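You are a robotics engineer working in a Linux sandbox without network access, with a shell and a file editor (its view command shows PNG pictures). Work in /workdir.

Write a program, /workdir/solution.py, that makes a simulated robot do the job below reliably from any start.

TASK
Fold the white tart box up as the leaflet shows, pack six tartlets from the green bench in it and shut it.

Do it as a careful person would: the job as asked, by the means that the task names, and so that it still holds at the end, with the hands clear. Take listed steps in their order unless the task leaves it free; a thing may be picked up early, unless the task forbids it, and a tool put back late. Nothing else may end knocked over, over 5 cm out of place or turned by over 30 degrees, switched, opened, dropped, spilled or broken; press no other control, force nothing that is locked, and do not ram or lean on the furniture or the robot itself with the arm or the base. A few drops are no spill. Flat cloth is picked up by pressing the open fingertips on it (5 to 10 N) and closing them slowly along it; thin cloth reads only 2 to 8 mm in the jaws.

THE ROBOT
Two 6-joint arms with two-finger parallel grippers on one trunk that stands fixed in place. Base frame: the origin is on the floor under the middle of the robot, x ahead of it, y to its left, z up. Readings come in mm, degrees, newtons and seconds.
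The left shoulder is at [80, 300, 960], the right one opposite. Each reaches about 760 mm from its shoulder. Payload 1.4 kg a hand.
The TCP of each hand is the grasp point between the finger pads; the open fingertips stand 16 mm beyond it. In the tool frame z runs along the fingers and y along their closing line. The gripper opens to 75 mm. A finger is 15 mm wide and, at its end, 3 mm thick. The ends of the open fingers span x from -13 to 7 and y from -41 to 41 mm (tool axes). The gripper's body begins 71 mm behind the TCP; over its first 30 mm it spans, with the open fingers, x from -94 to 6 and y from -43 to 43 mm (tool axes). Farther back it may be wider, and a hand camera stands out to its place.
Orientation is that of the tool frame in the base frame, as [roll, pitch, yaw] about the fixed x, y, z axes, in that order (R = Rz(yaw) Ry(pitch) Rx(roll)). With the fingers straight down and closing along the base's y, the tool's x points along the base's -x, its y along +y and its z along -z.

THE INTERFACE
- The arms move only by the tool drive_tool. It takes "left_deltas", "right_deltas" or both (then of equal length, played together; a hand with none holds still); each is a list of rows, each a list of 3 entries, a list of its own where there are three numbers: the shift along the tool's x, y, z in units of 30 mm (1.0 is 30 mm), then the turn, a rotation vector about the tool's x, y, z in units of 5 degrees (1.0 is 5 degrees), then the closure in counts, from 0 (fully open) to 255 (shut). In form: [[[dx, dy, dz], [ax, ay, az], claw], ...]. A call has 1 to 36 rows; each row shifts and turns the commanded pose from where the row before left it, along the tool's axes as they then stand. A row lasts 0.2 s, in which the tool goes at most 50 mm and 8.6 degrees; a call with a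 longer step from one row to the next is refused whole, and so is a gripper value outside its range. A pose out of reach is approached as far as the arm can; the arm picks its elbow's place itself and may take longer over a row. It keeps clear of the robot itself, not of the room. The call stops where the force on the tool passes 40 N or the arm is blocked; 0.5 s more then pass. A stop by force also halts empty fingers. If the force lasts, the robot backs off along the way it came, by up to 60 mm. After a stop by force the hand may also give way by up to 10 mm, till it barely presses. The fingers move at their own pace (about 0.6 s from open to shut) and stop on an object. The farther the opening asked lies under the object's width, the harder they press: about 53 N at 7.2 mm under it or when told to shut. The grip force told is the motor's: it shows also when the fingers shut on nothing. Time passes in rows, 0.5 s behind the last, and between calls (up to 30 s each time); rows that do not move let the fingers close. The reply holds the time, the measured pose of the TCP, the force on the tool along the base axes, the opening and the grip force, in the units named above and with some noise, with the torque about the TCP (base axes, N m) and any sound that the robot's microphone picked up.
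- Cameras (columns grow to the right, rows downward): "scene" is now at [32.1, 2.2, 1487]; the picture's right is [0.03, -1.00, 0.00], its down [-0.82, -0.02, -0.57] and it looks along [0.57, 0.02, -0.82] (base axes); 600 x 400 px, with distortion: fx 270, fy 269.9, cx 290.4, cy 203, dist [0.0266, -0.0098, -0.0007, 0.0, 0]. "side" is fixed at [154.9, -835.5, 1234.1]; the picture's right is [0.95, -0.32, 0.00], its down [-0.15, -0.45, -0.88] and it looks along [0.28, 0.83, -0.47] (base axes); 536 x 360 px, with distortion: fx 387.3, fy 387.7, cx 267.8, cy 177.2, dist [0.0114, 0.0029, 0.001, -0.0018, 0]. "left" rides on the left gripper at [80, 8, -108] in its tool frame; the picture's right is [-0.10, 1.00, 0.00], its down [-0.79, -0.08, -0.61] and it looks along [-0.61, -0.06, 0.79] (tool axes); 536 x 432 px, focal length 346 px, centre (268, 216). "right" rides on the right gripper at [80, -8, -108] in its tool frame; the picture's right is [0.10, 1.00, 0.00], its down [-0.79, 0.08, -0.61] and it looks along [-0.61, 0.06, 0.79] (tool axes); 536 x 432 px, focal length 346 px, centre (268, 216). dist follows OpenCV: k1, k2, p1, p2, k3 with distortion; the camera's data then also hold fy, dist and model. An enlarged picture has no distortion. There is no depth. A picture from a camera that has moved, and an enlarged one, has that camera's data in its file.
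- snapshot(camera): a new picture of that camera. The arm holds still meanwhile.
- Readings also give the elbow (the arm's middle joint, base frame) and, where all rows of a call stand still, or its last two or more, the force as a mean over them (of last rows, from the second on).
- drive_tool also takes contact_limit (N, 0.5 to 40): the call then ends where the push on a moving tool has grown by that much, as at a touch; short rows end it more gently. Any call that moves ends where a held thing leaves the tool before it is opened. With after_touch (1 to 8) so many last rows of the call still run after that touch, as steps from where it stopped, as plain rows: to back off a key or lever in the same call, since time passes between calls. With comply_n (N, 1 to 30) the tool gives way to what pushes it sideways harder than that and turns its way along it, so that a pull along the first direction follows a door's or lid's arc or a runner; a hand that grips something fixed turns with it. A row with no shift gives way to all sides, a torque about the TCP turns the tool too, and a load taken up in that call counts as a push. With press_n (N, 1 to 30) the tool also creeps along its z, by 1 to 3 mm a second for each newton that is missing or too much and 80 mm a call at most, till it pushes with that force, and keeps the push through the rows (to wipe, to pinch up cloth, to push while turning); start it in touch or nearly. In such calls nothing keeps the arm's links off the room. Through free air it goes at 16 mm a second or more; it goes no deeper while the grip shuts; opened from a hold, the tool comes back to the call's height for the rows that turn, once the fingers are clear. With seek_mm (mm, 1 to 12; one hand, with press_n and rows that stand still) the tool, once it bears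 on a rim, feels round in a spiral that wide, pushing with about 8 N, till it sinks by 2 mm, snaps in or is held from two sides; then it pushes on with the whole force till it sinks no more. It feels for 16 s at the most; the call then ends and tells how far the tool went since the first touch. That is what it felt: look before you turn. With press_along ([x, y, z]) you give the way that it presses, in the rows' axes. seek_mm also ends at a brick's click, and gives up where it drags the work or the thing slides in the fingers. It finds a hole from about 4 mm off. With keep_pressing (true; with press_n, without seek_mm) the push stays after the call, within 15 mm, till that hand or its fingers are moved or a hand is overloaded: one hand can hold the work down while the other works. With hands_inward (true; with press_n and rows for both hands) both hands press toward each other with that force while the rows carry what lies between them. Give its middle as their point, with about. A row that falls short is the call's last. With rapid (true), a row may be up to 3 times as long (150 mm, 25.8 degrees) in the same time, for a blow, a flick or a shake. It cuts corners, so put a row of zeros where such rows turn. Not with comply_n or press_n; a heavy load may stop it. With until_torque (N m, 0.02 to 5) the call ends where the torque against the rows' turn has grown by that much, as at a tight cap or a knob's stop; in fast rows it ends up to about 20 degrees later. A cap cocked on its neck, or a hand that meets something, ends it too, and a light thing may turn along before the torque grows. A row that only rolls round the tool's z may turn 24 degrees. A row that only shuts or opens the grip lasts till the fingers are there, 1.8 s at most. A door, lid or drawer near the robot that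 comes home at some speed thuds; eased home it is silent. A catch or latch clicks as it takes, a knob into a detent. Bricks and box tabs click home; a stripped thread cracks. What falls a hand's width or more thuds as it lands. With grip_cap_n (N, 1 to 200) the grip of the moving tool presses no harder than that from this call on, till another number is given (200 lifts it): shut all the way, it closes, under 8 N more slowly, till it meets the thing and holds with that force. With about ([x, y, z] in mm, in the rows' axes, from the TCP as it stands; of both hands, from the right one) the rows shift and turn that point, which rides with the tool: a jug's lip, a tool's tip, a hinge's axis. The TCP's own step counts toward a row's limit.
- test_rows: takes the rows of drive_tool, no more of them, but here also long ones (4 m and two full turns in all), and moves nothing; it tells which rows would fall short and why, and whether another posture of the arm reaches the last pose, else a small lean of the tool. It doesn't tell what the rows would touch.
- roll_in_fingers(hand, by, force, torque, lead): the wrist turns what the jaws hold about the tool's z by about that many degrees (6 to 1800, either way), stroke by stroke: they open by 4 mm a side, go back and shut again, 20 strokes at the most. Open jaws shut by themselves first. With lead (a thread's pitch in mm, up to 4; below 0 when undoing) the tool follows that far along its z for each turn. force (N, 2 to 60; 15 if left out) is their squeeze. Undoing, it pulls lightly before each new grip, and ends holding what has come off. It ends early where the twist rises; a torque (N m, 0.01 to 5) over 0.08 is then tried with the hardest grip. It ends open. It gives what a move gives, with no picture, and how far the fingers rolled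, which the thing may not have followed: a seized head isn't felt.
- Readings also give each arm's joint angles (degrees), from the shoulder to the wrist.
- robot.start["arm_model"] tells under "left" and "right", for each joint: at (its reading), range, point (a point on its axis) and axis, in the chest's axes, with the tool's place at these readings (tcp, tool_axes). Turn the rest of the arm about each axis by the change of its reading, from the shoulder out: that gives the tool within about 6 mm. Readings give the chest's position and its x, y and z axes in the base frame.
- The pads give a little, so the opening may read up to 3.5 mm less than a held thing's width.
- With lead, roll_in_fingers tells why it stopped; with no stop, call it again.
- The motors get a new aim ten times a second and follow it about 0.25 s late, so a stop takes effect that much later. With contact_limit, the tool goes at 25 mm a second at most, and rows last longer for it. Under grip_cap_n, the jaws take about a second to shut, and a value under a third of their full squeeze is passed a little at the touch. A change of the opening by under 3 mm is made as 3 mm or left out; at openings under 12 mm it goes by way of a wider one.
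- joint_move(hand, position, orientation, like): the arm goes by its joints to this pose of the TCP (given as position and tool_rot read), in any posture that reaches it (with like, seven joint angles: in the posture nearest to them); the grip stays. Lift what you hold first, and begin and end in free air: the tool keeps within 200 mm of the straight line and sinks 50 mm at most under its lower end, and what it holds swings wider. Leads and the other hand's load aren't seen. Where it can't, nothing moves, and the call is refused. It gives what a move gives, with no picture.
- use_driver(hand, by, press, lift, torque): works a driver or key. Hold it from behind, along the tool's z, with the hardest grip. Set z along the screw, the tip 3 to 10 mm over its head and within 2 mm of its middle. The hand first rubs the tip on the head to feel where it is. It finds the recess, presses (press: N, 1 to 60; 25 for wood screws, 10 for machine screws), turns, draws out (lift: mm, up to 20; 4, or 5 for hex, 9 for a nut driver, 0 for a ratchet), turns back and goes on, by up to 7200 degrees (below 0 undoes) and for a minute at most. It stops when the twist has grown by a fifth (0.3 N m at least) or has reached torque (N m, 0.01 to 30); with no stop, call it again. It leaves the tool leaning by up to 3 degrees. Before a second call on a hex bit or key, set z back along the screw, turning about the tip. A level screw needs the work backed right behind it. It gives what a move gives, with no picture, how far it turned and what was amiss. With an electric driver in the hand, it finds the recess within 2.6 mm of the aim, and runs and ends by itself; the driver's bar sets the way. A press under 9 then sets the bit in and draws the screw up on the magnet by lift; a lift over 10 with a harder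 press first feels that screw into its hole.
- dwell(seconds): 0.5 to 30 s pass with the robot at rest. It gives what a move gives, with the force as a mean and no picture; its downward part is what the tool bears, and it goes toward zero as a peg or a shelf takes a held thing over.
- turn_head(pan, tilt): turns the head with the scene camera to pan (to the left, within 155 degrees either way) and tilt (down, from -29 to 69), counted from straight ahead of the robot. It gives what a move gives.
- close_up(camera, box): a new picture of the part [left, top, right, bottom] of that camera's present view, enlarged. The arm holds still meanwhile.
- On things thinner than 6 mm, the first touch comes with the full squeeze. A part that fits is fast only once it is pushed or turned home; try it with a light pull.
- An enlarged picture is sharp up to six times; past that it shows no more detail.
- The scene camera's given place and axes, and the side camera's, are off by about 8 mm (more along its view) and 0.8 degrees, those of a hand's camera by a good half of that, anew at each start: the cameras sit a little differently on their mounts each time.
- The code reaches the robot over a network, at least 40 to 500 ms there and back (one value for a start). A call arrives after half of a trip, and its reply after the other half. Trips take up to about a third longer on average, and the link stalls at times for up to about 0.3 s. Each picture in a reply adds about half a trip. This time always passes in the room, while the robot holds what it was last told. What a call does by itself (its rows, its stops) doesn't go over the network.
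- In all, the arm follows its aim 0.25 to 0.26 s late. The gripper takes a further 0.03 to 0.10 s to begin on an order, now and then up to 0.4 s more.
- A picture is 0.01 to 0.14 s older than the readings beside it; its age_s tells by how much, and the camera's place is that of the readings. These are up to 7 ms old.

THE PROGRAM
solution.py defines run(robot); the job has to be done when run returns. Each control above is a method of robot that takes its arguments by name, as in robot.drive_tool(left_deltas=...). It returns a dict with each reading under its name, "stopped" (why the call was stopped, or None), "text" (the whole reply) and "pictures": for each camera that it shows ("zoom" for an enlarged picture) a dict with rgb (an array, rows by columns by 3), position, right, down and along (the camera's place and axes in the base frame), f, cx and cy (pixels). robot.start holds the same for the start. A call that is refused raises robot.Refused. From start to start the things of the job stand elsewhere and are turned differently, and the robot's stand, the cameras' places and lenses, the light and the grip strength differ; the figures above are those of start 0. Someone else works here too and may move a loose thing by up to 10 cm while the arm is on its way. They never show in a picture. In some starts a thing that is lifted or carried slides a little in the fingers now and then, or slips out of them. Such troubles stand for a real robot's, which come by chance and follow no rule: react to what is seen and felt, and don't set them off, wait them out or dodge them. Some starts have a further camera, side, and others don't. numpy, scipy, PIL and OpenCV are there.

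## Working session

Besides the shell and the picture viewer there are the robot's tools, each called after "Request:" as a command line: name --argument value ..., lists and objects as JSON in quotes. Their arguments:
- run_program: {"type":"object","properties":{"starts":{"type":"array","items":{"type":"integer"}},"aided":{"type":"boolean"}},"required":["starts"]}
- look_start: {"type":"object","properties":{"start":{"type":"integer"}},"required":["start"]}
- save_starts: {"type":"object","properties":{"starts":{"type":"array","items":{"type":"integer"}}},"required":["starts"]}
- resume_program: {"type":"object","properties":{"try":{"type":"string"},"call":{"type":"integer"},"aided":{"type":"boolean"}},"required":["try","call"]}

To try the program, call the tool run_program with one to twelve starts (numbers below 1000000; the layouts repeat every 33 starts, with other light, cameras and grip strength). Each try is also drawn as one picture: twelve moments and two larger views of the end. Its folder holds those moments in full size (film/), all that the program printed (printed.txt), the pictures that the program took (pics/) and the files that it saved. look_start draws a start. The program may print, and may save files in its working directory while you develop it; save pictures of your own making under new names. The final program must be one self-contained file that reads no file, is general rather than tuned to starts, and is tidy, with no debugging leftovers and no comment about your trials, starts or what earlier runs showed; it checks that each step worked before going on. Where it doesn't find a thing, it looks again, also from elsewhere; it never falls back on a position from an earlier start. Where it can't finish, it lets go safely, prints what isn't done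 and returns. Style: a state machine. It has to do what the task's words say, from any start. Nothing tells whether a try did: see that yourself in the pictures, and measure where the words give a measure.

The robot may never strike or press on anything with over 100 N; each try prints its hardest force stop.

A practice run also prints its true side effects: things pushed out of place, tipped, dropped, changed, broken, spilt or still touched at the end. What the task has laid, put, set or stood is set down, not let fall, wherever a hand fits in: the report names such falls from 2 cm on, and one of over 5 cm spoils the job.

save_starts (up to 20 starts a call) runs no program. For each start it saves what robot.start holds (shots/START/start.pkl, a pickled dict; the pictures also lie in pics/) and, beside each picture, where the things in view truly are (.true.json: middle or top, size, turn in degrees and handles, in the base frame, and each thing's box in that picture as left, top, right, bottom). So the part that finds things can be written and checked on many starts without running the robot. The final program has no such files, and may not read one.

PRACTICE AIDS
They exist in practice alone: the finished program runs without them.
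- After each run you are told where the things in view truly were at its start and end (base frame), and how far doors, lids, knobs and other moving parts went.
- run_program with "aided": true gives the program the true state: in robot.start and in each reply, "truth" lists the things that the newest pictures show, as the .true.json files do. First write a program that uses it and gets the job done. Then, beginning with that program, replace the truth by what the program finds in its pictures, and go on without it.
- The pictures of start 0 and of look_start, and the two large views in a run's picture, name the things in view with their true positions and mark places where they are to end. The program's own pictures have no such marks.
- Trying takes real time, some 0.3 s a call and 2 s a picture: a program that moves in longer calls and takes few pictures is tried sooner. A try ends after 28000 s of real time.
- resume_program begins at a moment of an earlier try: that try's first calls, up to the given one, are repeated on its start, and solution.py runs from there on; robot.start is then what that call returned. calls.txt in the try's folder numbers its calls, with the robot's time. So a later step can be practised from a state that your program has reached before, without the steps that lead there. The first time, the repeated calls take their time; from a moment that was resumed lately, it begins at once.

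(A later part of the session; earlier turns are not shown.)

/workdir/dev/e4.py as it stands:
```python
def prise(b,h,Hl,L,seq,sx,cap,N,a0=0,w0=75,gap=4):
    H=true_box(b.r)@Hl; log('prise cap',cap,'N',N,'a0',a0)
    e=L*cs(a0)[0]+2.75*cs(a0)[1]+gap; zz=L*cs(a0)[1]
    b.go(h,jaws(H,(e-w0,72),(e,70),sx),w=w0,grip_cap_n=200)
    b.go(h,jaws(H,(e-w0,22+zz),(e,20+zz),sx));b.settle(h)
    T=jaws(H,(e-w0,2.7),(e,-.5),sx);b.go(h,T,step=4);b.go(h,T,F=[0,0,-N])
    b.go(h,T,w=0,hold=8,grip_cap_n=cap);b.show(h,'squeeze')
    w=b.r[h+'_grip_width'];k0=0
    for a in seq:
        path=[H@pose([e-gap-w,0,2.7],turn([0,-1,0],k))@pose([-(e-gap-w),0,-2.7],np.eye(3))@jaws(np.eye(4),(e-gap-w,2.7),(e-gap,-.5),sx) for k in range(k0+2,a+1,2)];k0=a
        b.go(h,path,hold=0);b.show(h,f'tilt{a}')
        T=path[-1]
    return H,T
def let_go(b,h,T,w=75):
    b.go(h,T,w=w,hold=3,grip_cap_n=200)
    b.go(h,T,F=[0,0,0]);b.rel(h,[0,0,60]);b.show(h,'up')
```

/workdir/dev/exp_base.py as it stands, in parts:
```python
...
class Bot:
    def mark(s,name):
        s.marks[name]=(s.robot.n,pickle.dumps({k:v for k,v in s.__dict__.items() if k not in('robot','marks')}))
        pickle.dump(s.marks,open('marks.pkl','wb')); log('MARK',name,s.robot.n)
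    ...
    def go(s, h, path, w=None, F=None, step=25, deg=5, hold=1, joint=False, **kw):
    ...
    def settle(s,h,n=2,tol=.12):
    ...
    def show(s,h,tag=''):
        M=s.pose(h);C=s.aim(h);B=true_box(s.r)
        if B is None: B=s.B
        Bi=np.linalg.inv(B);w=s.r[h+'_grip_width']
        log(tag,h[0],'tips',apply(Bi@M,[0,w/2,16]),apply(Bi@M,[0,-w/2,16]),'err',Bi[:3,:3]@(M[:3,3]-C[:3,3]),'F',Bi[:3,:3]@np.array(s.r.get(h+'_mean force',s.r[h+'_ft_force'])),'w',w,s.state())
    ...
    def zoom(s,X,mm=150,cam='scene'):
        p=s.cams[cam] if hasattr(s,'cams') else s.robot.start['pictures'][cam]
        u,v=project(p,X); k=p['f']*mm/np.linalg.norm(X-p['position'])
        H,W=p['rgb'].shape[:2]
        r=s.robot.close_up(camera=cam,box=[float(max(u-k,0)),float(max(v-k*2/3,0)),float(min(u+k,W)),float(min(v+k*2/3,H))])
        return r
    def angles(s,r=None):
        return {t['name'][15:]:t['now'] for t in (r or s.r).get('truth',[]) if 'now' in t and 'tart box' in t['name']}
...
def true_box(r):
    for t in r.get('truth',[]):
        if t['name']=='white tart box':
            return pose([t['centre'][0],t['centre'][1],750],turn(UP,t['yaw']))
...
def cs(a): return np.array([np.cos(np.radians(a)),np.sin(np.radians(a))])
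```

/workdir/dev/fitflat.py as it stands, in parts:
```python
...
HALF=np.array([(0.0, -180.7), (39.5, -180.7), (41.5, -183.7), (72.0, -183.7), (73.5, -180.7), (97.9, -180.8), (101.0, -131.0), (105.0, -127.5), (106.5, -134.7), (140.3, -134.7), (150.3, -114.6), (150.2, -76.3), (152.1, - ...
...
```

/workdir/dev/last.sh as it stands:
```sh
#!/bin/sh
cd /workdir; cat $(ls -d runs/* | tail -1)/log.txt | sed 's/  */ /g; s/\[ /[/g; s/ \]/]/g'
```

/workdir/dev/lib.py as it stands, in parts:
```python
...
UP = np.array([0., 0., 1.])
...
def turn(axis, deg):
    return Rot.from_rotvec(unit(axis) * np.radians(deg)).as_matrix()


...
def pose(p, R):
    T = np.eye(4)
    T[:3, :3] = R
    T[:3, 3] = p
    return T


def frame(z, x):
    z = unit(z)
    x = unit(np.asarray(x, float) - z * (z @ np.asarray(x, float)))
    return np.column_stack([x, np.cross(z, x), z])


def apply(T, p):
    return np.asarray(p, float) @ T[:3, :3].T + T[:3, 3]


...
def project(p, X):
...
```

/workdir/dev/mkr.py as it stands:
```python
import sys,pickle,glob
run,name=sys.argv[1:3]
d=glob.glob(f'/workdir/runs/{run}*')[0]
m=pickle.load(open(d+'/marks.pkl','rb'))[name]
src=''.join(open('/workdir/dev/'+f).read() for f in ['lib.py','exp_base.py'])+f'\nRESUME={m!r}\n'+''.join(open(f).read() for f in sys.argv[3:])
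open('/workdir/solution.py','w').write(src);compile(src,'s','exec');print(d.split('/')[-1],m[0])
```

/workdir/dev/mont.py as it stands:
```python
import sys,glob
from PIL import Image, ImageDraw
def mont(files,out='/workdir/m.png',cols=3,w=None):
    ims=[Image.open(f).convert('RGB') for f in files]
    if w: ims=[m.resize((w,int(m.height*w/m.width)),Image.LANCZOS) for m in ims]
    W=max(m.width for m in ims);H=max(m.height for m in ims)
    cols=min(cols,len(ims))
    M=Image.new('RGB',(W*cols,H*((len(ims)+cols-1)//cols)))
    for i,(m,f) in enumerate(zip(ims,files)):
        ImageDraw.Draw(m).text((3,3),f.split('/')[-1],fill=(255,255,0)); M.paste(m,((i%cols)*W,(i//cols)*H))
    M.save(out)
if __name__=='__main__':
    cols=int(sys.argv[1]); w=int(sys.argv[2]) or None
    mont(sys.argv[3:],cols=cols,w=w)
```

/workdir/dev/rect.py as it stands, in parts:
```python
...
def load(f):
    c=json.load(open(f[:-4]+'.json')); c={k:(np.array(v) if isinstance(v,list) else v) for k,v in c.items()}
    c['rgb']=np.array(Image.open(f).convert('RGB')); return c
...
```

View /workdir/start0/pics/000_scene.png

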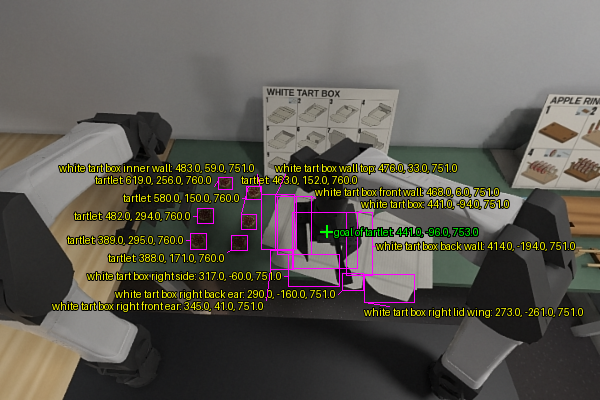

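View /workdir/start0/pics/000_side.png

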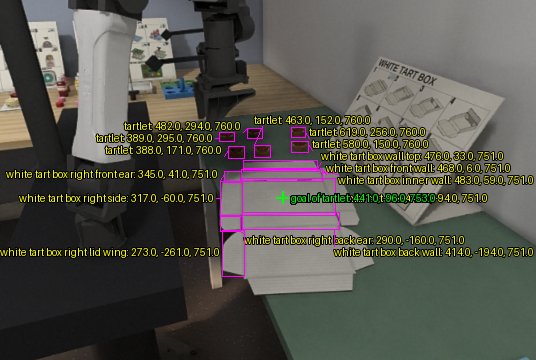

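```bash
cd /workdir; ls runs/002_start0/pics runs/003_start0/pics runs/004_start0/pics; cat dev/fitflat.py dev/cal2.py; cat start0/pics/000_scene.json
```

```text
runs/002_start0/pics:
000_left.json
000_left.png
000_right.json
000_right.png
000_scene.json
000_scene.png
000_side.json
000_side.png
004_scene.json
004_scene.png
006_zoom.json
006_zoom.png
007_zoom.json
007_zoom.png
008_zoom.json
008_zoom.png
009_zoom.json
009_zoom.png
010_zoom.json
010_zoom.png
011_zoom.json
011_zoom.png
012_zoom.json
012_zoom.png
013_zoom.json
013_zoom.png
014_zoom.json
014_zoom.png
015_zoom.json
015_zoom.png
016_zoom.json
016_zoom.png
017_zoom.json
017_zoom.png

runs/003_start0/pics:
000_left.json
000_left.png
000_right.json
000_right.png
000_scene.json
000_scene.png
000_side.json
000_side.png
005_zoom.json
005_zoom.png
008_zoom.json
008_zoom.png
012_zoom.json
012_zoom.png
015_zoom.json
015_zoom.png

runs/004_start0/pics:
000_left.json
000_left.png
000_right.json
000_right.png
000_scene.json
000_scene.png
000_side.json
000_side.png
from lib import *
from scipy.optimize import least_squares
from scipy.ndimage import map_coordinates
np.set_printoptions(precision=2, suppress=True, linewidth=200)
HALF=np.array([(0.0, -180.7), (39.5, -180.7), (41.5, -183.7), (72.0, -183.7), (73.5, -180.7), (97.9, -180.8), (101.0, -131.0), (105.0, -127.5), (106.5, -134.7), (140.3, -134.7), (150.3, -114.6), (150.2, -76.3), (152.1, -76.3), (152.1, 75.8), (150.1, 75.8), (150.2, 111.8), (140.2, 131.9), (107.0, 131.9), (103.5, 128.5), (100.0, 134.0), (104.2, 135.0), (111.6, 137.5), (122.7, 149.0), (131.7, 162.8), (139.7, 178.7), (139.6, 252.3), (100.0, 268.0), (100.0, 275.5), (93.8, 276.1), (82.6, 315.1), (0.0, 315.0)])
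SKIP={1,3,6,7,11,13,17,18,19,26,27}
TOP=2.8
def samples(half=HALF,step=5):
    P=[];N=[];I=[]
    for i,(a,b) in enumerate(zip(half,half[1:])):
        if i in SKIP: continue
        L=np.linalg.norm(b-a);d=(b-a)/L;n=np.array([d[1],-d[0]])
        k=max(int((L-4)/step),1)
        for t in (np.arange(k)+.5)/k:
            p=a+d*(2+t*(L-4))
            for s in (1,-1):
                P.append([s*p[0],p[1],TOP]);N.append([s*n[0],n[1],0]);I.append((i,s,(2+t*(L-4))/L))
    return np.array(P),np.array(N),np.array(I)
def cam_pose(p): return pose(p['position'],np.column_stack([p['right'],p['down'],p['along']]))
def ortho(T):
    T=T.copy();T[:3,:3]=Rot.from_matrix(T[:3,:3]).as_matrix();return T
def pix(p,M,P):
    X=apply(M,P);return np.stack([p['cx']+p['f']*X[:,0]/X[:,2],p['cy']+p['f']*X[:,1]/X[:,2]],-1)
def free(uv,W=536,H=432):
    u,v=uv.T
    return (u>3)&(u<W-4)&(v>3)&(v<350)&(np.abs(u-268)>np.minimum((v-150)*.72,125))
def fit(p,M,search=True,free=free,half=HALF):
    P,N,I=samples(half)
    red=np.log(p['rgb'][...,0].astype(np.float32)+15)
    if search:
        g=cv2.GaussianBlur(red,(0,0),3);best=(-9,M)
        for roll in range(-6,7,2):
            M1=pose([0,0,0],turn(UP,roll))@M
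            uv=pix(p,M1,P[::2]);n=pix(p,M1,P[::2]+N[::2])-uv;n/=np.linalg.norm(n,axis=1)[:,None]
            for du in range(-48,49,5):
                for dv in range(-48,49,5):
                    q=uv+[du,dv];ok=free(q)
                    a=np.clip((q-5*n)[ok].round().astype(int),0,[535,431]);b=np.clip((q+5*n)[ok].round().astype(int),0,[535,431])
                    sc=np.clip(g[a[:,1],a[:,0]]-g[b[:,1],b[:,0]],-.2,.5).sum()/(ok.sum()+15)
                    if sc>best[0]: best=(sc,pose([0,0,0],from_rotvec(np.degrees([-dv/p['f']/1.1,du/p['f']/1.1,0])))@M1)
        M=best[1]
    g=cv2.GaussianBlur(p['rgb'][...,0].astype(np.float32),(0,0),.8)
    for rng in (16,12,8,5,3,3):
        uv=pix(p,M,P);T=np.c_[-N[:,1],N[:,0],N[:,2]]
        t=pix(p,M,P+T)-uv;t/=np.linalg.norm(t,axis=1)[:,None];n=np.c_[t[:,1],-t[:,0]]
        n*=np.sign(((pix(p,M,P+N)-uv)*n).sum(1))[:,None]
        s=np.arange(-rng-1,rng+1.1,.5)
        Q=uv[:,None]+n[:,None]*s[None,:,None]
        v=map_coordinates(g,[Q[...,1],Q[...,0]],order=1,mode='nearest')
        d=v[:,:-2]-v[:,2:];k=np.clip(d.argmax(1),1,d.shape[1]-2);r=np.arange(len(k))
        a,b,c=d[r,k-1],d[r,k],d[r,k+1]
        off=s[k+1]+.5*np.clip(.5*(a-c)/np.minimum(a-2*b+c,-1e-6),-1,1)
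        E=uv+n*off[:,None];ok=free(E)&free(uv)&(b>6)
        M0=M
        f=lambda x:(((pix(p,pose(x[:3],from_rotvec(x[3:]))@M0,P[ok])-E[ok])*n[ok]).sum(1))
        o=least_squares(f,np.zeros(6),loss='cauchy',f_scale=rng/6)
        M=pose(o.x[:3],from_rotvec(o.x[3:]))@M0
    return M,dict(E=E[ok],n=n[ok],I=I[ok],res=o.fun,seen=free(uv).sum())
if __name__=='__main__':
    out=[]
    for s in (0,1,7):
        B,shots=pickle.load(open(f'../runs/005_start{s}/shots.pkl','rb'))
        for h,r in shots:
            if h=='scene': continue
            p=r['pictures'][h];C=ortho(cam_pose(p));M0=np.linalg.inv(C)@B
            M,info=fit(p,M0)
            good=(np.abs(info['res'])<1).sum()/info['seen']
            out.append((s,h,{k:v for k,v in r.items() if k!='pictures'},{k:v for k,v in p.items() if k!='rgb'},B,M,info,good))
    pickle.dump(out,open('fits.pkl','wb'))
    print(np.array([o[-1] for o in out]))
from cal import *
for s in (0,1,7):
    D=pickle.load(open(f'../runs/005_start{s}/data.pkl','rb'))
    for o in out:
        if o[0]!=s: continue
        h=o[1];T=read_pose(o[2],h)
        k=max(i for i,d in enumerate(D) if d[0]==h and np.linalg.norm(read_pose(d[4],h)[:3,3]-T[:3,3])<4)
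        # backlash state from the history of measured joints
        qs=[inverse(h,read_pose(d[4],h)) for d in D[:k+1] if d[0]==h]
        w=.25;y=qs[0].copy()
        for q in qs: y=np.clip(y,q-w,q+w)
        o[2]['play']=(qs[-1]-y)/w; o[2]['gap']=inverse(h,D[k][1])-qs[-1]
def pred(h,r,p,x,mode):
    T=read_pose(r,h);q=inverse(h,T);X=XS0[h]
    dq=x[6:12].copy()
    if 'g' in mode: dq+=grav(h,q)*x[12:18]
    if 'p' in mode: dq+=r['play']*x[18:24]
    if 'c' in mode: dq+=r['gap']*x[18:24]
    if 'k' in mode: dq+=(q-[0,40,90,30,90,0])/100*x[24:30]
    Tt=forward(h,q+dq)
    if 'b' in mode:
        c=np.array([60,300*SIGN[h],960]);Tt=pose(c,np.eye(3))@dT(x[30:36])@pose(-c,np.eye(3))@Tt
    return Tt@X@dT(x[:6]),Tt
for s in (0,1,7):
    for h in ('right','left'):
        O=[o for o in out if o[0]==s and o[1]==h];XS0={h:XS[s,h]}
        for mode in ('b','bp','bc','bpg'):
            def f(x,raw=False):
                R=[]
                for o in O:
                    C=o[4]@dT(np.r_[x[36:38],0,0,0,x[38]])@np.linalg.inv(o[5]);Cp,Tt=pred(h,o[2],o[3],x,mode)
                    Tm=C@np.linalg.inv(Cp)@Tt
                    R.append(np.r_[Tm[:3,3]-Tt[:3,3],rotvec(Tm[:3,:3]@Tt[:3,:3].T)*6])
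                if raw: return np.array(R)/[1,1,1,6,6,6]
                return np.r_[np.ravel(R),x[:3]/4,x[3:6]/.5,x[6:12]/3,x[12:30]/.5,x[30:33]/3,x[33:36]/.5,x[36:39]*2]
            o=least_squares(f,np.zeros(39));x=o.x
            print(s,h,mode,'rms',f(x,True).std(0))
            if mode=='bpg': print('    he',x[:6],'off',x[6:12],'g',x[12:18],'\n    play',x[18:24],'base',x[30:36])
{"position": [32.1, 2.2, 1487.0], "right": [0.0282, -0.9996, 0.0], "down": [-0.8192, -0.0231, -0.5731], "along": [0.5729, 0.0161, -0.8195], "f": 270.0, "cx": 290.4, "cy": 203.0, "fy": 269.9, "dist": [0.0266, -0.0098, -0.0007, 0.0, 0], "model": "radial", "age_s": 0.084}
```

```bash
cd /workdir; python3 -c "
import json
for t in json.load(open('shots/0/pics/000_scene.true.json')) if isinstance(json.load(open('shots/0/pics/000_scene.true.json')),list) else [json.load(open('shots/0/pics/000_scene.true.json'))]: print(t)
" | cut -c1-700
```

```text
{'time_s': 0.0, 'things': [{'name': 'white tart box', 'centre': [441.0, -94.0, 751.0], 'size': [208.0, 158.0, 3.0], 'yaw': 165.0, 'tilt': 0, 'foot_top_z': [750.0, 753.0], 'box': [292, 212, 357, 268]}, {'name': 'tartlet', 'centre': [388.0, 171.0, 760.0], 'size': [49.0, 49.0, 19.0], 'yaw': -89.0, 'tilt': 0, 'foot_top_z': [750.0, 769.0], 'box': [231, 235, 247, 250]}, {'name': 'white tart box inside', 'top': [441.0, -96.0, 753.0], 'size': [181.0, 121.0], 'yaw': 165.0}, {'name': 'tartlet', 'centre': [389.0, 295.0, 760.0], 'size': [49.0, 49.0, 19.0], 'yaw': -41.0, 'tilt': 0, 'foot_top_z': [750.0, 769.0], 'box': [190, 233, 206, 249]}, {'name': 'tartlet', 'centre': [580.0, 150.0, 760.0], 'size': [49
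```

```bash
cd /workdir; python3 dev/mont.py 3 1500 runs/002_start0/pics/00[6-9]_zoom.png runs/002_start0/pics/01[0-7]_zoom.png
```

```text
(no output)
```

View /workdir/m.png

```text
read_image /workdir/m.png failed: ret.returncode=1, ret.stderr=b'convert: the picture is 4500x3996 pixels; each side may be at most 4096\n'
```

```bash
cd /workdir; python3 dev/mont.py 3 500 runs/002_start0/pics/00[6-9]_zoom.png runs/002_start0/pics/01[0-7]_zoom.png
```

```text
(no output)
```

View /workdir/m.png

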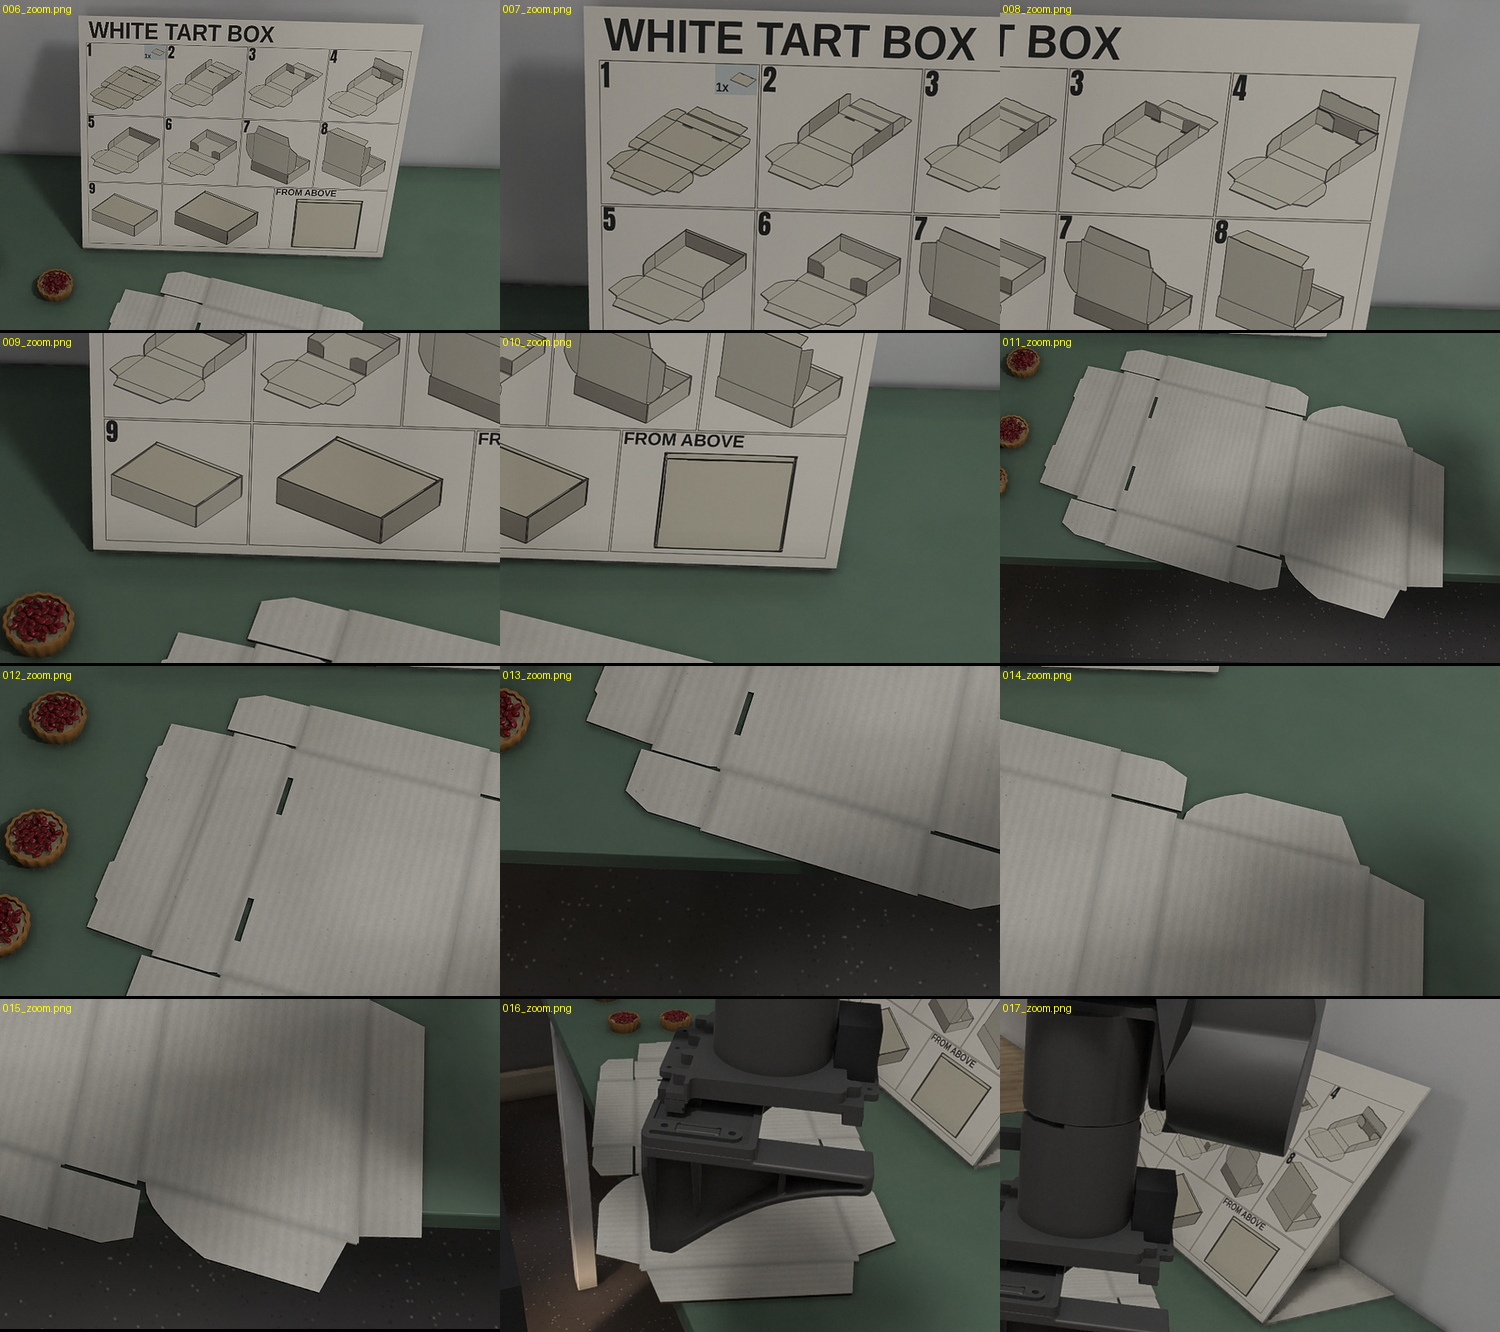

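```bash
cd /workdir; cat > dev/t.py <<'E'
from lib import *
from fitflat import HALF
import json
tiles=[]
for s in range(20):
    st=pickle.load(open(f'../shots/{s}/start.pkl','rb'))
    p=st['pictures']['scene']
    xs=np.arange(950,100,-2.5);ys=np.arange(500,-900,-2.8)
    X,Y=np.meshgrid(xs,ys,indexing='ij')
    uv=project(p,np.stack([X,Y,X*0+750],-1)).astype(np.float32)
    im=cv2.remap(p['rgb'],uv[...,0],uv[...,1],cv2.INTER_LINEAR)
    im=cv2.convertScaleAbs(im,alpha=1.4)
    th=json.load(open(f'../shots/{s}/pics/000_scene.true.json'))['things']
    px=lambda P:np.stack([(500-P[...,1])/2.8,(950-P[...,0])/2.5],-1).round().astype(np.int32)
    for t in th:
        if t['name']=='white tart box':
            B=pose(t['centre'],turn(UP,t['yaw']))
            O=np.r_[HALF,HALF[::-1]*[-1,1]]
            cv2.polylines(im,[px(apply(B,np.c_[O,O[:,0]*0]))],True,(255,255,0),1)
            cv2.putText(im,f"{s} {t['centre'][:2]} {t['yaw']}",(5,15),0,.5,(255,255,0),1)
    a=np.radians(np.arange(0,360,5))
    for sg,r,c in((-1,525,(255,0,0)),(1,525,(0,150,255)),(1,700,(0,150,255))):
        cv2.polylines(im,[px(np.c_[60+r*np.cos(a),300*sg+r*np.sin(a)])],True,c,1)
    tiles.append(im)
M=np.vstack([np.hstack(tiles[i:i+4]) for i in range(0,20,4)])
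cv2.imwrite('../m.png',M[...,::-1])
E
cd dev; python3 t.py
```

```text
(no output)
```

View /workdir/m.png

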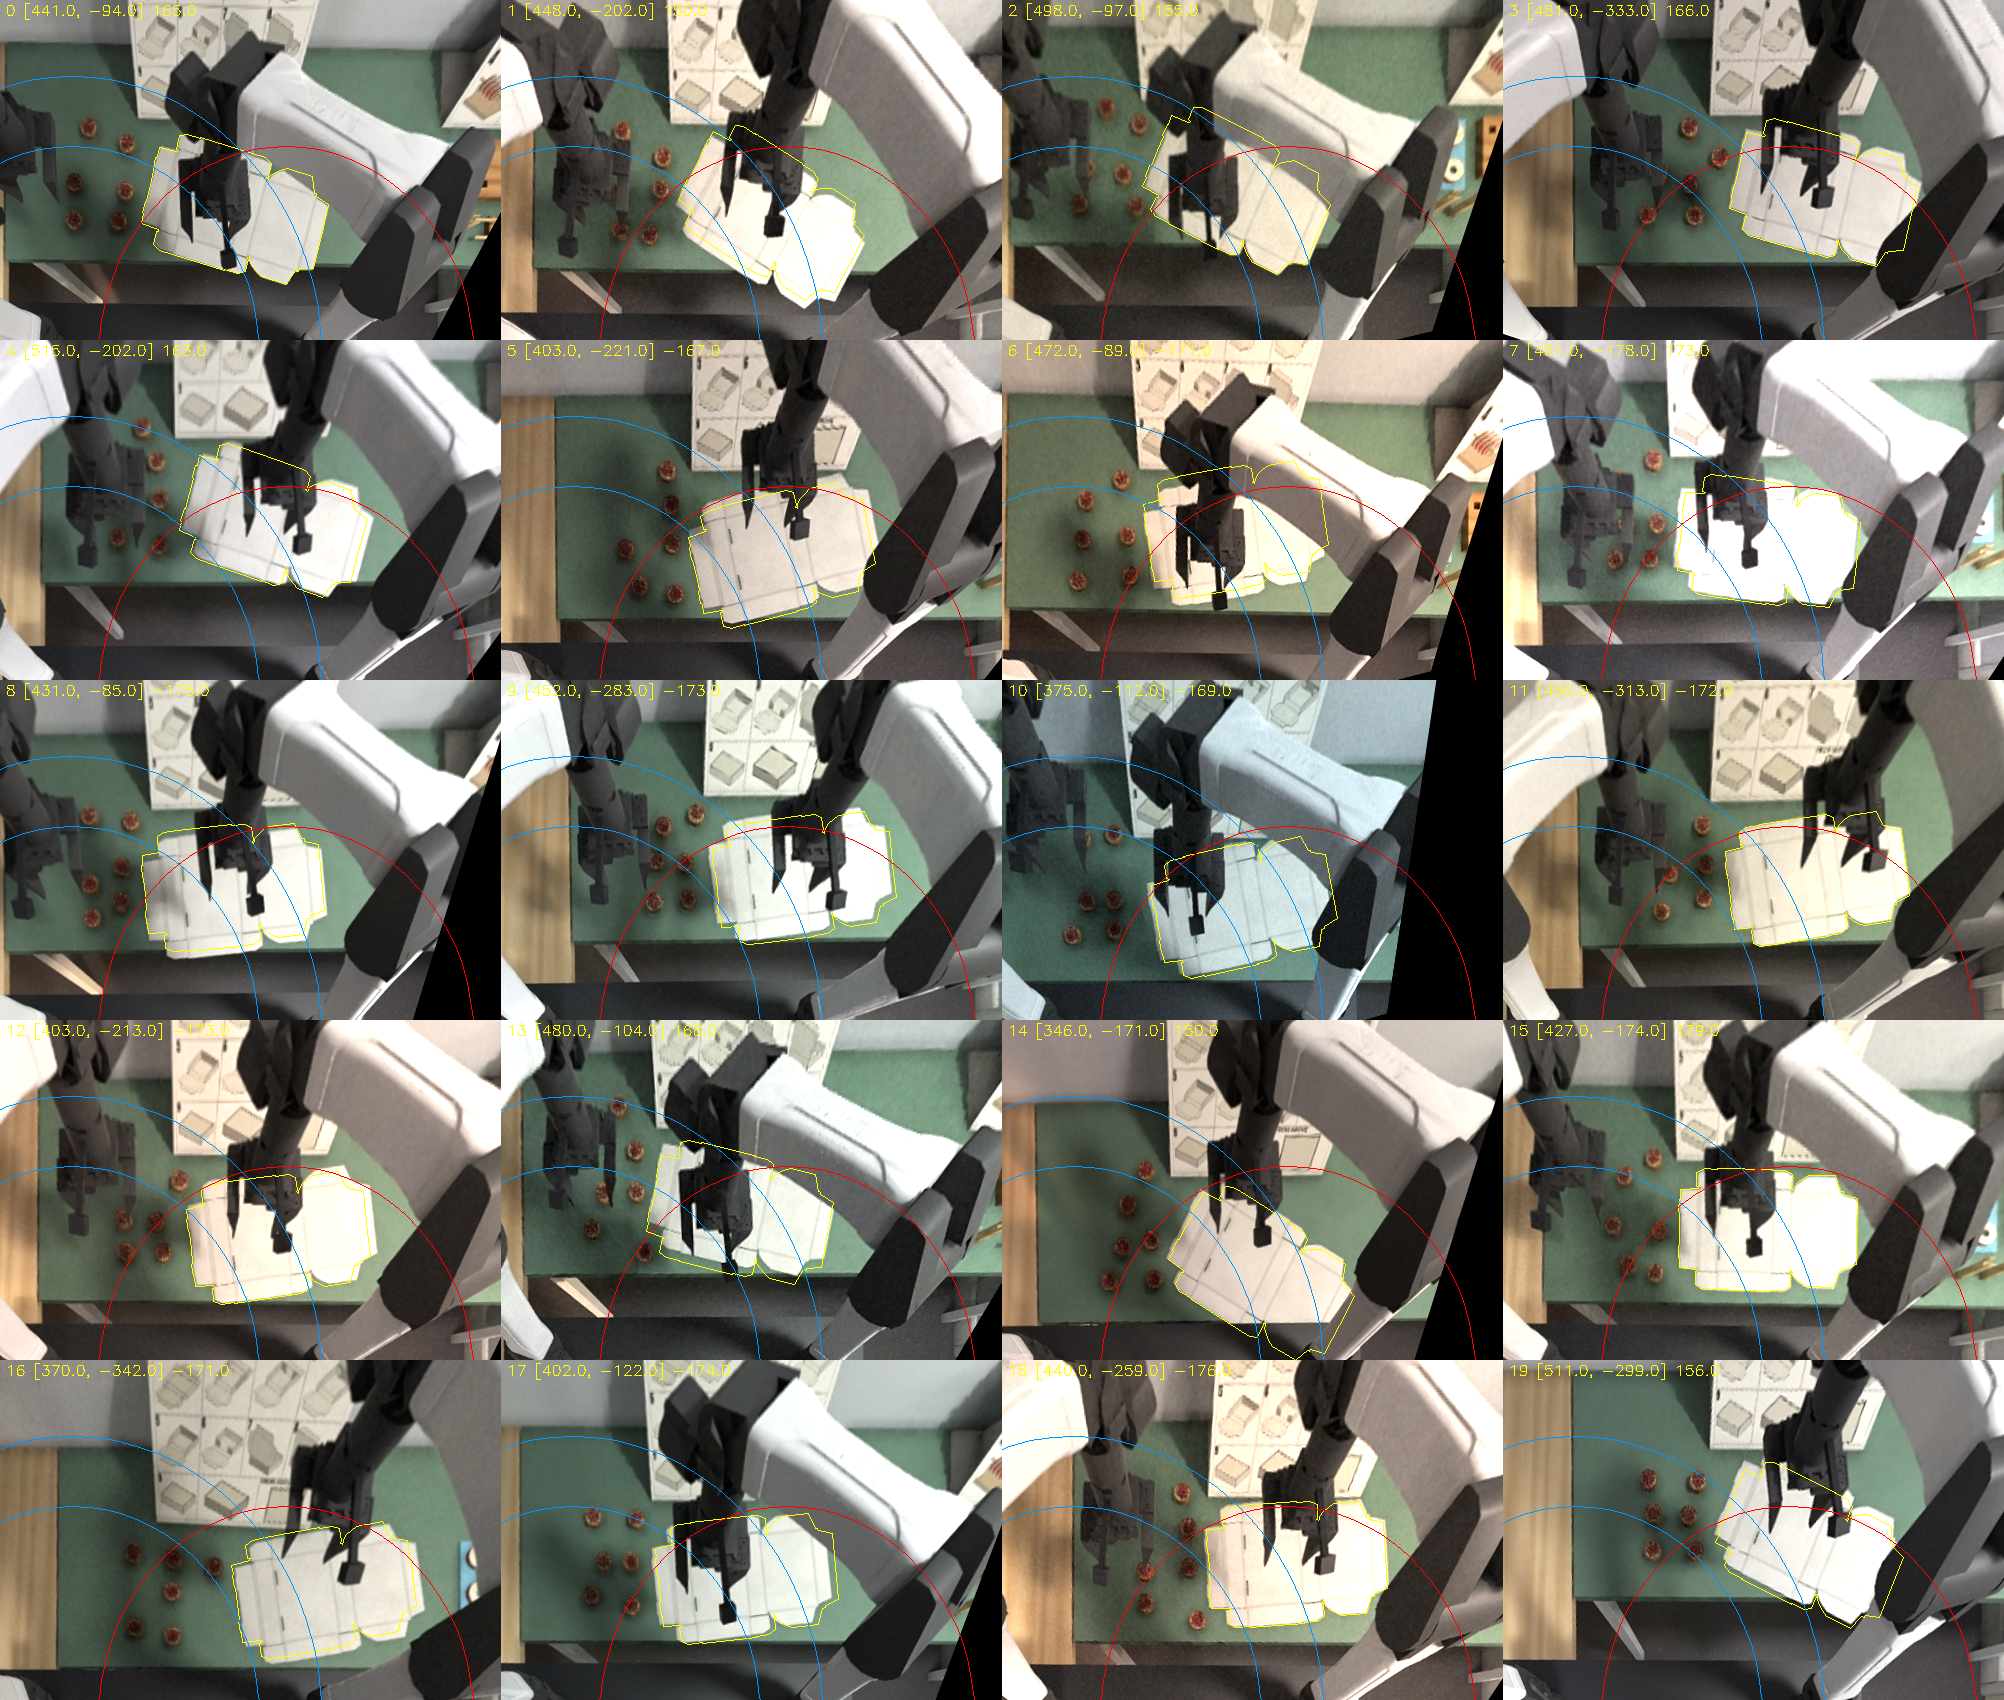

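```bash
cd /workdir; cat > dev/x.py <<'E'
def run(robot):
    b=Bot(robot); B=b.B; h='right'
    Hl=pose([103.5,-30,0],np.eye(3))
    for k in range(4):
        a=b.angles()['right side']
        H,T=prise(b,h,Hl,48.6,(8,16,24,30),1,22,25,a0=a)
        if b.r['right_grip_width']<10: break
        let_go(b,h,T); b.mark(f'p{k+2}')
    b.zoom(apply(B,[120,-30,20]),100,'side')
E
python3 dev/mkr.py 010 p1 dev/e4.py dev/x.py
```

```text
010_start0 12
```

Request:
resume_program --try "010_start0" --call 12 --aided true

```text
start 0: the program ran to its end; ended at 158 s after 57 calls; force stops 0; side effects: none; picture: runs/011_start0/film.png
truly, at the start (base frame, mm): white tart box middle [441.0, -94.0, 751.0], turned 165.0 degrees; tartlet middle [388.0, 171.0, 760.0], turned -89.0 degrees; white tart box inside top [441.0, -96.0, 753.0], turned 165.0 degrees; tartlet middle [389.0, 295.0, 760.0], turned -41.0 degrees; tartlet middle [580.0, 150.0, 760.0], turned 87.0 degrees; tartlet middle [463.0, 152.0, 760.0], turned -25.0 degrees; tartlet middle [619.0, 256.0, 760.0], turned 123.0 degrees; tartlet middle [482.0, 294.0, 760.0], turned 22.0 degrees; white tart box right side middle [317.0, -60.0, 751.0], turned to 0.0 degrees (shut 90.0, open 0.0); white tart box right back ear middle [290.0, -160.0, 751.0], turned to 0.0 degrees (shut 90.0, open 0.0); white tart box right front ear middle [345.0, 41.0, 751.0], turned to -0.0 degrees (shut 90.0, open 0.0); white tart box back wall middle [414.0, -194.0, 751.0], turned to -0.0 degrees (shut 90.0, open 0.0); white tart box right lid wing middle [273.0, -261.0, 751.0], turned to 0.0 degrees (shut 90.0, open 0.0); white tart box front wall middle [468.0, 6.0, 751.0], turned to -0.0 degrees (shut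 90.0, open 0.0); white tart box wall top middle [476.0, 33.0, 751.0], turned to -0.0 degrees (shut 90.0, open 0.0); white tart box inner wall middle [483.0, 59.0, 751.0], turned to -0.0 degrees (shut 90.0, open 0.0)
truly, at the end (base frame, mm): white tart box middle [444.0, -98.0, 752.0], turned 163.0 degrees; tartlet middle [388.0, 171.0, 760.0], turned -89.0 degrees; white tart box inside top [443.0, -100.0, 753.0], turned 163.0 degrees; tartlet middle [389.0, 295.0, 760.0], turned -41.0 degrees; tartlet middle [580.0, 150.0, 760.0], turned 87.0 degrees; tartlet middle [463.0, 152.0, 760.0], turned -25.0 degrees; tartlet middle [619.0, 256.0, 760.0], turned 123.0 degrees; tartlet middle [482.0, 294.0, 760.0], turned 22.0 degrees; white tart box right side middle [322.0, -62.0, 761.0], turned to 23.1 degrees (shut 90.0, open 0.0); white tart box right front ear middle [352.0, 38.0, 761.0], turned to -0.0 degrees (shut 90.0, open 0.0); white tart box right back ear middle [293.0, -161.0, 761.0], turned to 0.0 degrees (shut 90.0, open 0.0); white tart box front wall middle [473.0, 1.0, 752.0], turned to 0.1 degrees (shut 90.0, open 0.0); white tart box wall top middle [481.0, 28.0, 752.0], turned to -0.0 degrees (shut 90.0, open 0.0); white tart box inner wall middle [489.0, 54.0, 752.0], turned to -0.0 degrees (shut 90.0, open 0.0); white tart box back wall middle [414.0, -198.0, 752.0], turned to 0.0 degrees (shut 90.0, open 0.0); white tart box right lid wing middle [272.0, -262.0, 752.0], turned to 0.0 degrees (shut 90.0, open 0.0)
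truly, parts that move: white tart box right side turns from 90 (shut) to 0 (open) degrees: 0 at the start, 0 to 51.6 on the way, 23.1 at the end; white tart box right back ear turns from 90 (shut) to 0 (open) degrees: 0 at the start, 0 to 0 on the way, 0 at the end; white tart box right front ear turns from 90 (shut) to 0 (open) degrees: -0 at the start, -0 to -0 on the way, -0 at the end; white tart box back wall turns from 90 (shut) to 0 (open) degrees: -0 at the start, -0 to -0 on the way, 0 at the end; white tart box right lid wing turns from 90 (shut) to 0 (open) degrees: 0 at the start, 0 to 0 on the way, 0 at the end; white tart box front wall turns from 90 (shut) to 0 (open) degrees: -0 at the start, -0 to 0.2 on the way, 0.1 at the end; white tart box wall top turns from 90 (shut) to 0 (open) degrees: -0 at the start, -0 to -0 on the way, -0 at the end; white tart box inner wall turns from 90 (shut) to 0 (open) degrees: -0 at the start, -0 to -0 on the way, -0 at the end
```

```bash
cd /workdir; dev/last.sh
```

```text
prise cap 22 N 25 a0 7.8
squeeze r tips [152.4 -26.8 -4.3] [92.5 -26.8 -1.8] err [6.1 2.4 -4.1] F [2. 1. 28.7] w 59.9 box[436.0, -92.0, 751.0] y165 t0 rs=8
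tilt8 r tips [150.7 -26.5 2.5] [91.6 -26.6 -1.4] err [1.7 2.5 -4.7] F [7.2 4.6 25.6] w 59.2 box[436.0, -92.0, 751.0] y165 t0 rs=16
tilt16 r tips [148.6 -26.2 9.8] [101.6 -26.3 -0.6] err [4.1 2.3 -4.8] F [7.4 1.8 22.9] w 48.1 box[438.0, -92.0, 751.0] y165 t0 rs=22
tilt24 r tips [145.5 -26. 15.2] [102.8 -26.1 -0.6] err [4.4 2.4 -6.1] F [10. 5.8 24.4] w 45.5 box[438.0, -92.0, 751.0] y165 t0 rs=29
tilt30 r tips [143.1 -26.3 19.7] [103.3 -26.3 0.] err [4.7 2.2 -6.3] F [9.4 4.7 25.4] w 44.4 box[438.0, -92.0, 751.0] y165 t0 rs=36
up r tips [159. -32.4 95.2] [92.6 -33.7 60.2] err [1.5 -2.9 1.3] F [1.6 0. -4.3] w 75.1 box[442.0, -96.0, 752.0] y164 t0 rs=10
MARK p2 26
prise cap 22 N 25 a0 10.2
squeeze r tips [153. -25.9 -5.2] [96.1 -26. -2.9] err [8.4 3.3 -5.1] F [0.7 -1. 28.4] w 57.0 box[440.0, -95.0, 751.0] y164 t0 rs=10
tilt8 r tips [149.5 -27.7 2.9] [103.4 -27.9 -1.] err [5.4 1.4 -4.1] F [4. -0.9 24.3] w 46.2 box[440.0, -95.0, 752.0] y164 t0 rs=19
tilt16 r tips [147.5 -27.6 9.3] [102.7 -27.7 -0.7] err [4.7 1.5 -4.7] F [7.3 3.1 24.7] w 45.9 box[440.0, -95.0, 752.0] y164 t0 rs=27
tilt24 r tips [144.7 -27.5 15.1] [102.7 -27.7 -0.5] err [4.5 1.5 -5.5] F [9.3 5.5 24.3] w 44.8 box[440.0, -95.0, 752.0] y164 t0 rs=35
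tilt30 r tips [141.6 -27.4 19.9] [102.5 -27.5 0.2] err [4. 1.6 -5.5] F [8.6 4. 23.7] w 43.7 box[440.0, -95.0, 751.0] y164 t0 rs=41
up r tips [154.3 -31.9 96.3] [88.2 -32.4 61.5] err [0.5 -0.8 3.2] F [1.6 0.9 -3.6] w 74.7 box[442.0, -97.0, 752.0] y164 t0 rs=16
MARK p3 40
prise cap 22 N 25 a0 16.4
squeeze r tips [150.9 -25.6 -5.3] [92.1 -25.6 -2.9] err [6.3 3.7 -5.2] F [0.7 -2.9 28.8] w 58.8 box[440.0, -96.0, 751.0] y164 t0 rs=16
tilt8 r tips [147.8 -27.2 2.6] [98.8 -27.5 -1.2] err [3.2 1.5 -4.5] F [7. 2. 24.5] w 49.2 box[441.0, -96.0, 752.0] y164 t0 rs=24
tilt16 r tips [145.6 -27.2 8.9] [101.9 -27.5 -0.7] err [4.3 1.5 -5.2] F [7.3 4.3 24.4] w 44.8 box[441.0, -96.0, 752.0] y164 t0 rs=32
tilt24 r tips [143.4 -27. 14.9] [102.3 -27.1 -0.6] err [3.6 1.5 -6.] F [8.1 3.5 24.] w 44.0 box[442.0, -96.0, 751.0] y164 t0 rs=41
tilt30 r tips [141.3 -26.8 18.7] [102.1 -26.9 -0.6] err [3.7 1.7 -6.9] F [9.3 5.7 24.8] w 43.7 box[442.0, -96.0, 751.0] y164 t0 rs=47
up r tips [156.4 -33.3 95.9] [90.4 -33.8 60.8] err [2.6 -2.7 2.2] F [2.4 0.5 -3.2] w 74.7 box[444.0, -98.0, 752.0] y164 t0 rs=20
MARK p4 54
prise cap 22 N 25 a0 20.2
squeeze r tips [149.4 -26.3 -4.9] [95.8 -26.3 -2.6] err [8. 3.9 -4.9] F [1.1 -1.6 28.1] w 53.6 box[442.0, -98.0, 751.0] y164 t0 rs=20
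tilt8 r tips [146.5 -25.2 1.7] [102.6 -26.1 -1.1] err [2. 2.1 -4.5] F [6.2 3.9 25.] w 44.0 box[443.0, -98.0, 752.0] y163 t0 rs=28
tilt16 r tips [145.6 -25. 8.] [103.6 -25.8 -1.] err [1.6 2.1 -5.] F [8.3 4.6 25.] w 42.9 box[444.0, -98.0, 752.0] y163 t0 rs=37
tilt24 r tips [142.4 -24.9 13.4] [102.4 -25.7 -0.8] err [0.6 2.2 -5.8] F [8. 4.6 24.4] w 42.5 box[444.0, -98.0, 751.0] y163 t0 rs=45
tilt30 r tips [140. -25. 18.1] [102. -25.8 -0.2] err [0.3 2.1 -5.6] F [8.8 6.1 24.5] w 42.2 box[444.0, -98.0, 751.0] y163 t0 rs=52
up r tips [156.5 -29. 92.7] [90. -30.2 57.8] err [2. -1.4 0.4] F [0.1 -0.6 -3.2] w 75.1 box[444.0, -98.0, 752.0] y163 t0 rs=23
MARK p5 68
```

```bash
cd /workdir; cat >> dev/e4.py <<'E'
def along(H,th,s,sx=1,off=0,z0=1.4):
    "fingertips s from the hinge, fingers along a flap standing at th"
    d=np.array([cs(th)[0],0,cs(th)[1]]);n=np.array([-d[2],0,d[0]])
    return H@pose(np.array([0,0,z0])+d*(s+16)+n*off,frame(-d,[0,sx,0]))
E
cat > dev/x.py <<'E'
def run(robot):
    b=Bot(robot); B=b.B; h='right'
    Hl=pose([103.5,-30,0],np.eye(3))
    H=true_box(b.r)@Hl
    b.go(h,along(H,45,90),w=50,grip_cap_n=200); b.go(h,along(H,45,50));b.settle(h);b.show(h,'pre')
    b.go(h,along(H,45,30),step=5);b.show(h,'in')
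    b.go(h,along(H,45,30),w=0,hold=5);b.show(h,'shut')
    a0=45
    for a in (60,75,90,105,118):
        H=true_box(b.r)@Hl
        b.go(h,[along(H,k,27) for k in range(a0+3,a+1,3)],F=[0,0,-4]);b.show(h,f'a{a}');a0=a
        if a in (75,90,105,118):
            b.go(h,[along(H,k,27) for k in range(a-3,a-31,-3)],F=[0,0,0]);b.show(h,f'back')
            b.go(h,along(H,a-30,27),w=50,hold=4);b.show(h,'open')
            b.go(h,along(H,a-30,27),w=0,hold=4);b.show(h,'shut');a0=a-30
            b.mark(f'a{a}')
    b.go(h,along(H,a-30,27),w=50,hold=4)
    b.go(h,along(H,a-30,100));b.show(h,'away');b.mark('end')
    b.zoom(apply(B,[120,-30,20]),130,'side')
E
python3 dev/mkr.py 011 p5 dev/e4.py dev/x.py
```

```text
011_start0 68
```

Request:
resume_program --try "011_start0" --call 68 --aided true

```text
start 0: the program ran to its end; ended at 219 s after 26 calls; force stops 0; side effects: none; picture: runs/012_start0/film.png
truly, at the start (base frame, mm): white tart box middle [441.0, -94.0, 751.0], turned 165.0 degrees; tartlet middle [388.0, 171.0, 760.0], turned -89.0 degrees; white tart box inside top [441.0, -96.0, 753.0], turned 165.0 degrees; tartlet middle [389.0, 295.0, 760.0], turned -41.0 degrees; tartlet middle [580.0, 150.0, 760.0], turned 87.0 degrees; tartlet middle [463.0, 152.0, 760.0], turned -25.0 degrees; tartlet middle [619.0, 256.0, 760.0], turned 123.0 degrees; tartlet middle [482.0, 294.0, 760.0], turned 22.0 degrees; white tart box right side middle [317.0, -60.0, 751.0], turned to 0.0 degrees (shut 90.0, open 0.0); white tart box right back ear middle [290.0, -160.0, 751.0], turned to 0.0 degrees (shut 90.0, open 0.0); white tart box right front ear middle [345.0, 41.0, 751.0], turned to -0.0 degrees (shut 90.0, open 0.0); white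 tart box back wall middle [414.0, -194.0, 751.0], turned to -0.0 degrees (shut 90.0, open 0.0); white tart box right lid wing middle [273.0, -261.0, 751.0], turned to 0.0 degrees (shut 90.0, open 0.0); white tart box front wall middle [468.0, 6.0, 751.0], turned to -0.0 degrees (shut 90.0, open 0.0); white tart box wall top middle [476.0, 33.0, 751.0], turned to -0.0 degrees (shut 90.0, open 0.0); white tart box inner wall middle [483.0, 59.0, 751.0], turned to -0.0 degrees (shut 90.0, open 0.0)
truly, at the end (base frame, mm): white tart box middle [479.0, -113.0, 752.0], turned 161.0 degrees; tartlet middle [388.0, 171.0, 760.0], turned -89.0 degrees; white tart box inside top [478.0, -115.0, 753.0], turned 161.0 degrees; tartlet middle [389.0, 295.0, 760.0], turned -41.0 degrees; tartlet middle [580.0, 150.0, 760.0], turned 87.0 degrees; tartlet middle [463.0, 152.0, 760.0], turned -25.0 degrees; tartlet middle [619.0, 256.0, 760.0], turned 123.0 degrees; tartlet middle [482.0, 294.0, 760.0], turned 22.0 degrees; white tart box right side middle [369.0, -76.0, 773.0], turned to 61.5 degrees (shut 90.0, open 0.0); white tart box right front ear middle [404.0, 24.0, 773.0], turned to -0.0 degrees (shut 90.0, open 0.0); white tart box right back ear middle [336.0, -173.0, 773.0], turned to -0.0 degrees (shut 90.0, open 0.0); white tart box front wall middle [513.0, -15.0, 752.0], turned to 0.4 degrees (shut 90.0, open 0.0); white tart box wall top middle [522.0, 11.0, 752.0], turned to 0.0 degrees (shut 90.0, open 0.0); white tart box inner wall middle [531.0, 37.0, 752.0], turned to 0.1 degrees (shut 90.0, open 0.0); white tart box back wall middle [445.0, -212.0, 752.0], turned to -0.0 degrees (shut 90.0, open 0.0); white tart box right lid wing middle [300.0, -269.0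, 752.0], turned to 0.2 degrees (shut 90.0, open 0.0)
truly, parts that move: white tart box right side turns from 90 (shut) to 0 (open) degrees: 0 at the start, 0 to 116.2 on the way, 61.5 at the end; white tart box right back ear turns from 90 (shut) to 0 (open) degrees: 0 at the start, 0 to 0 on the way, -0 at the end; white tart box right front ear turns from 90 (shut) to 0 (open) degrees: -0 at the start, -0.1 to -0 on the way, -0 at the end; white tart box back wall turns from 90 (shut) to 0 (open) degrees: -0 at the start, -0.9 to 0.1 on the way, -0 at the end; white tart box right lid wing turns from 90 (shut) to 0 (open) degrees: 0 at the start, 0 to 0.2 on the way, 0.2 at the end; white tart box front wall turns from 90 (shut) to 0 (open) degrees: -0 at the start, -0 to 0.6 on the way, 0.4 at the end; white tart box wall top turns from 90 (shut) to 0 (open) degrees: -0 at the start, -0 to 0.1 on the way, 0 at the end; white tart box inner wall turns from 90 (shut) to 0 (open) degrees: -0 at the start, -0 to 0.1 on the way, 0.1 at the end
```

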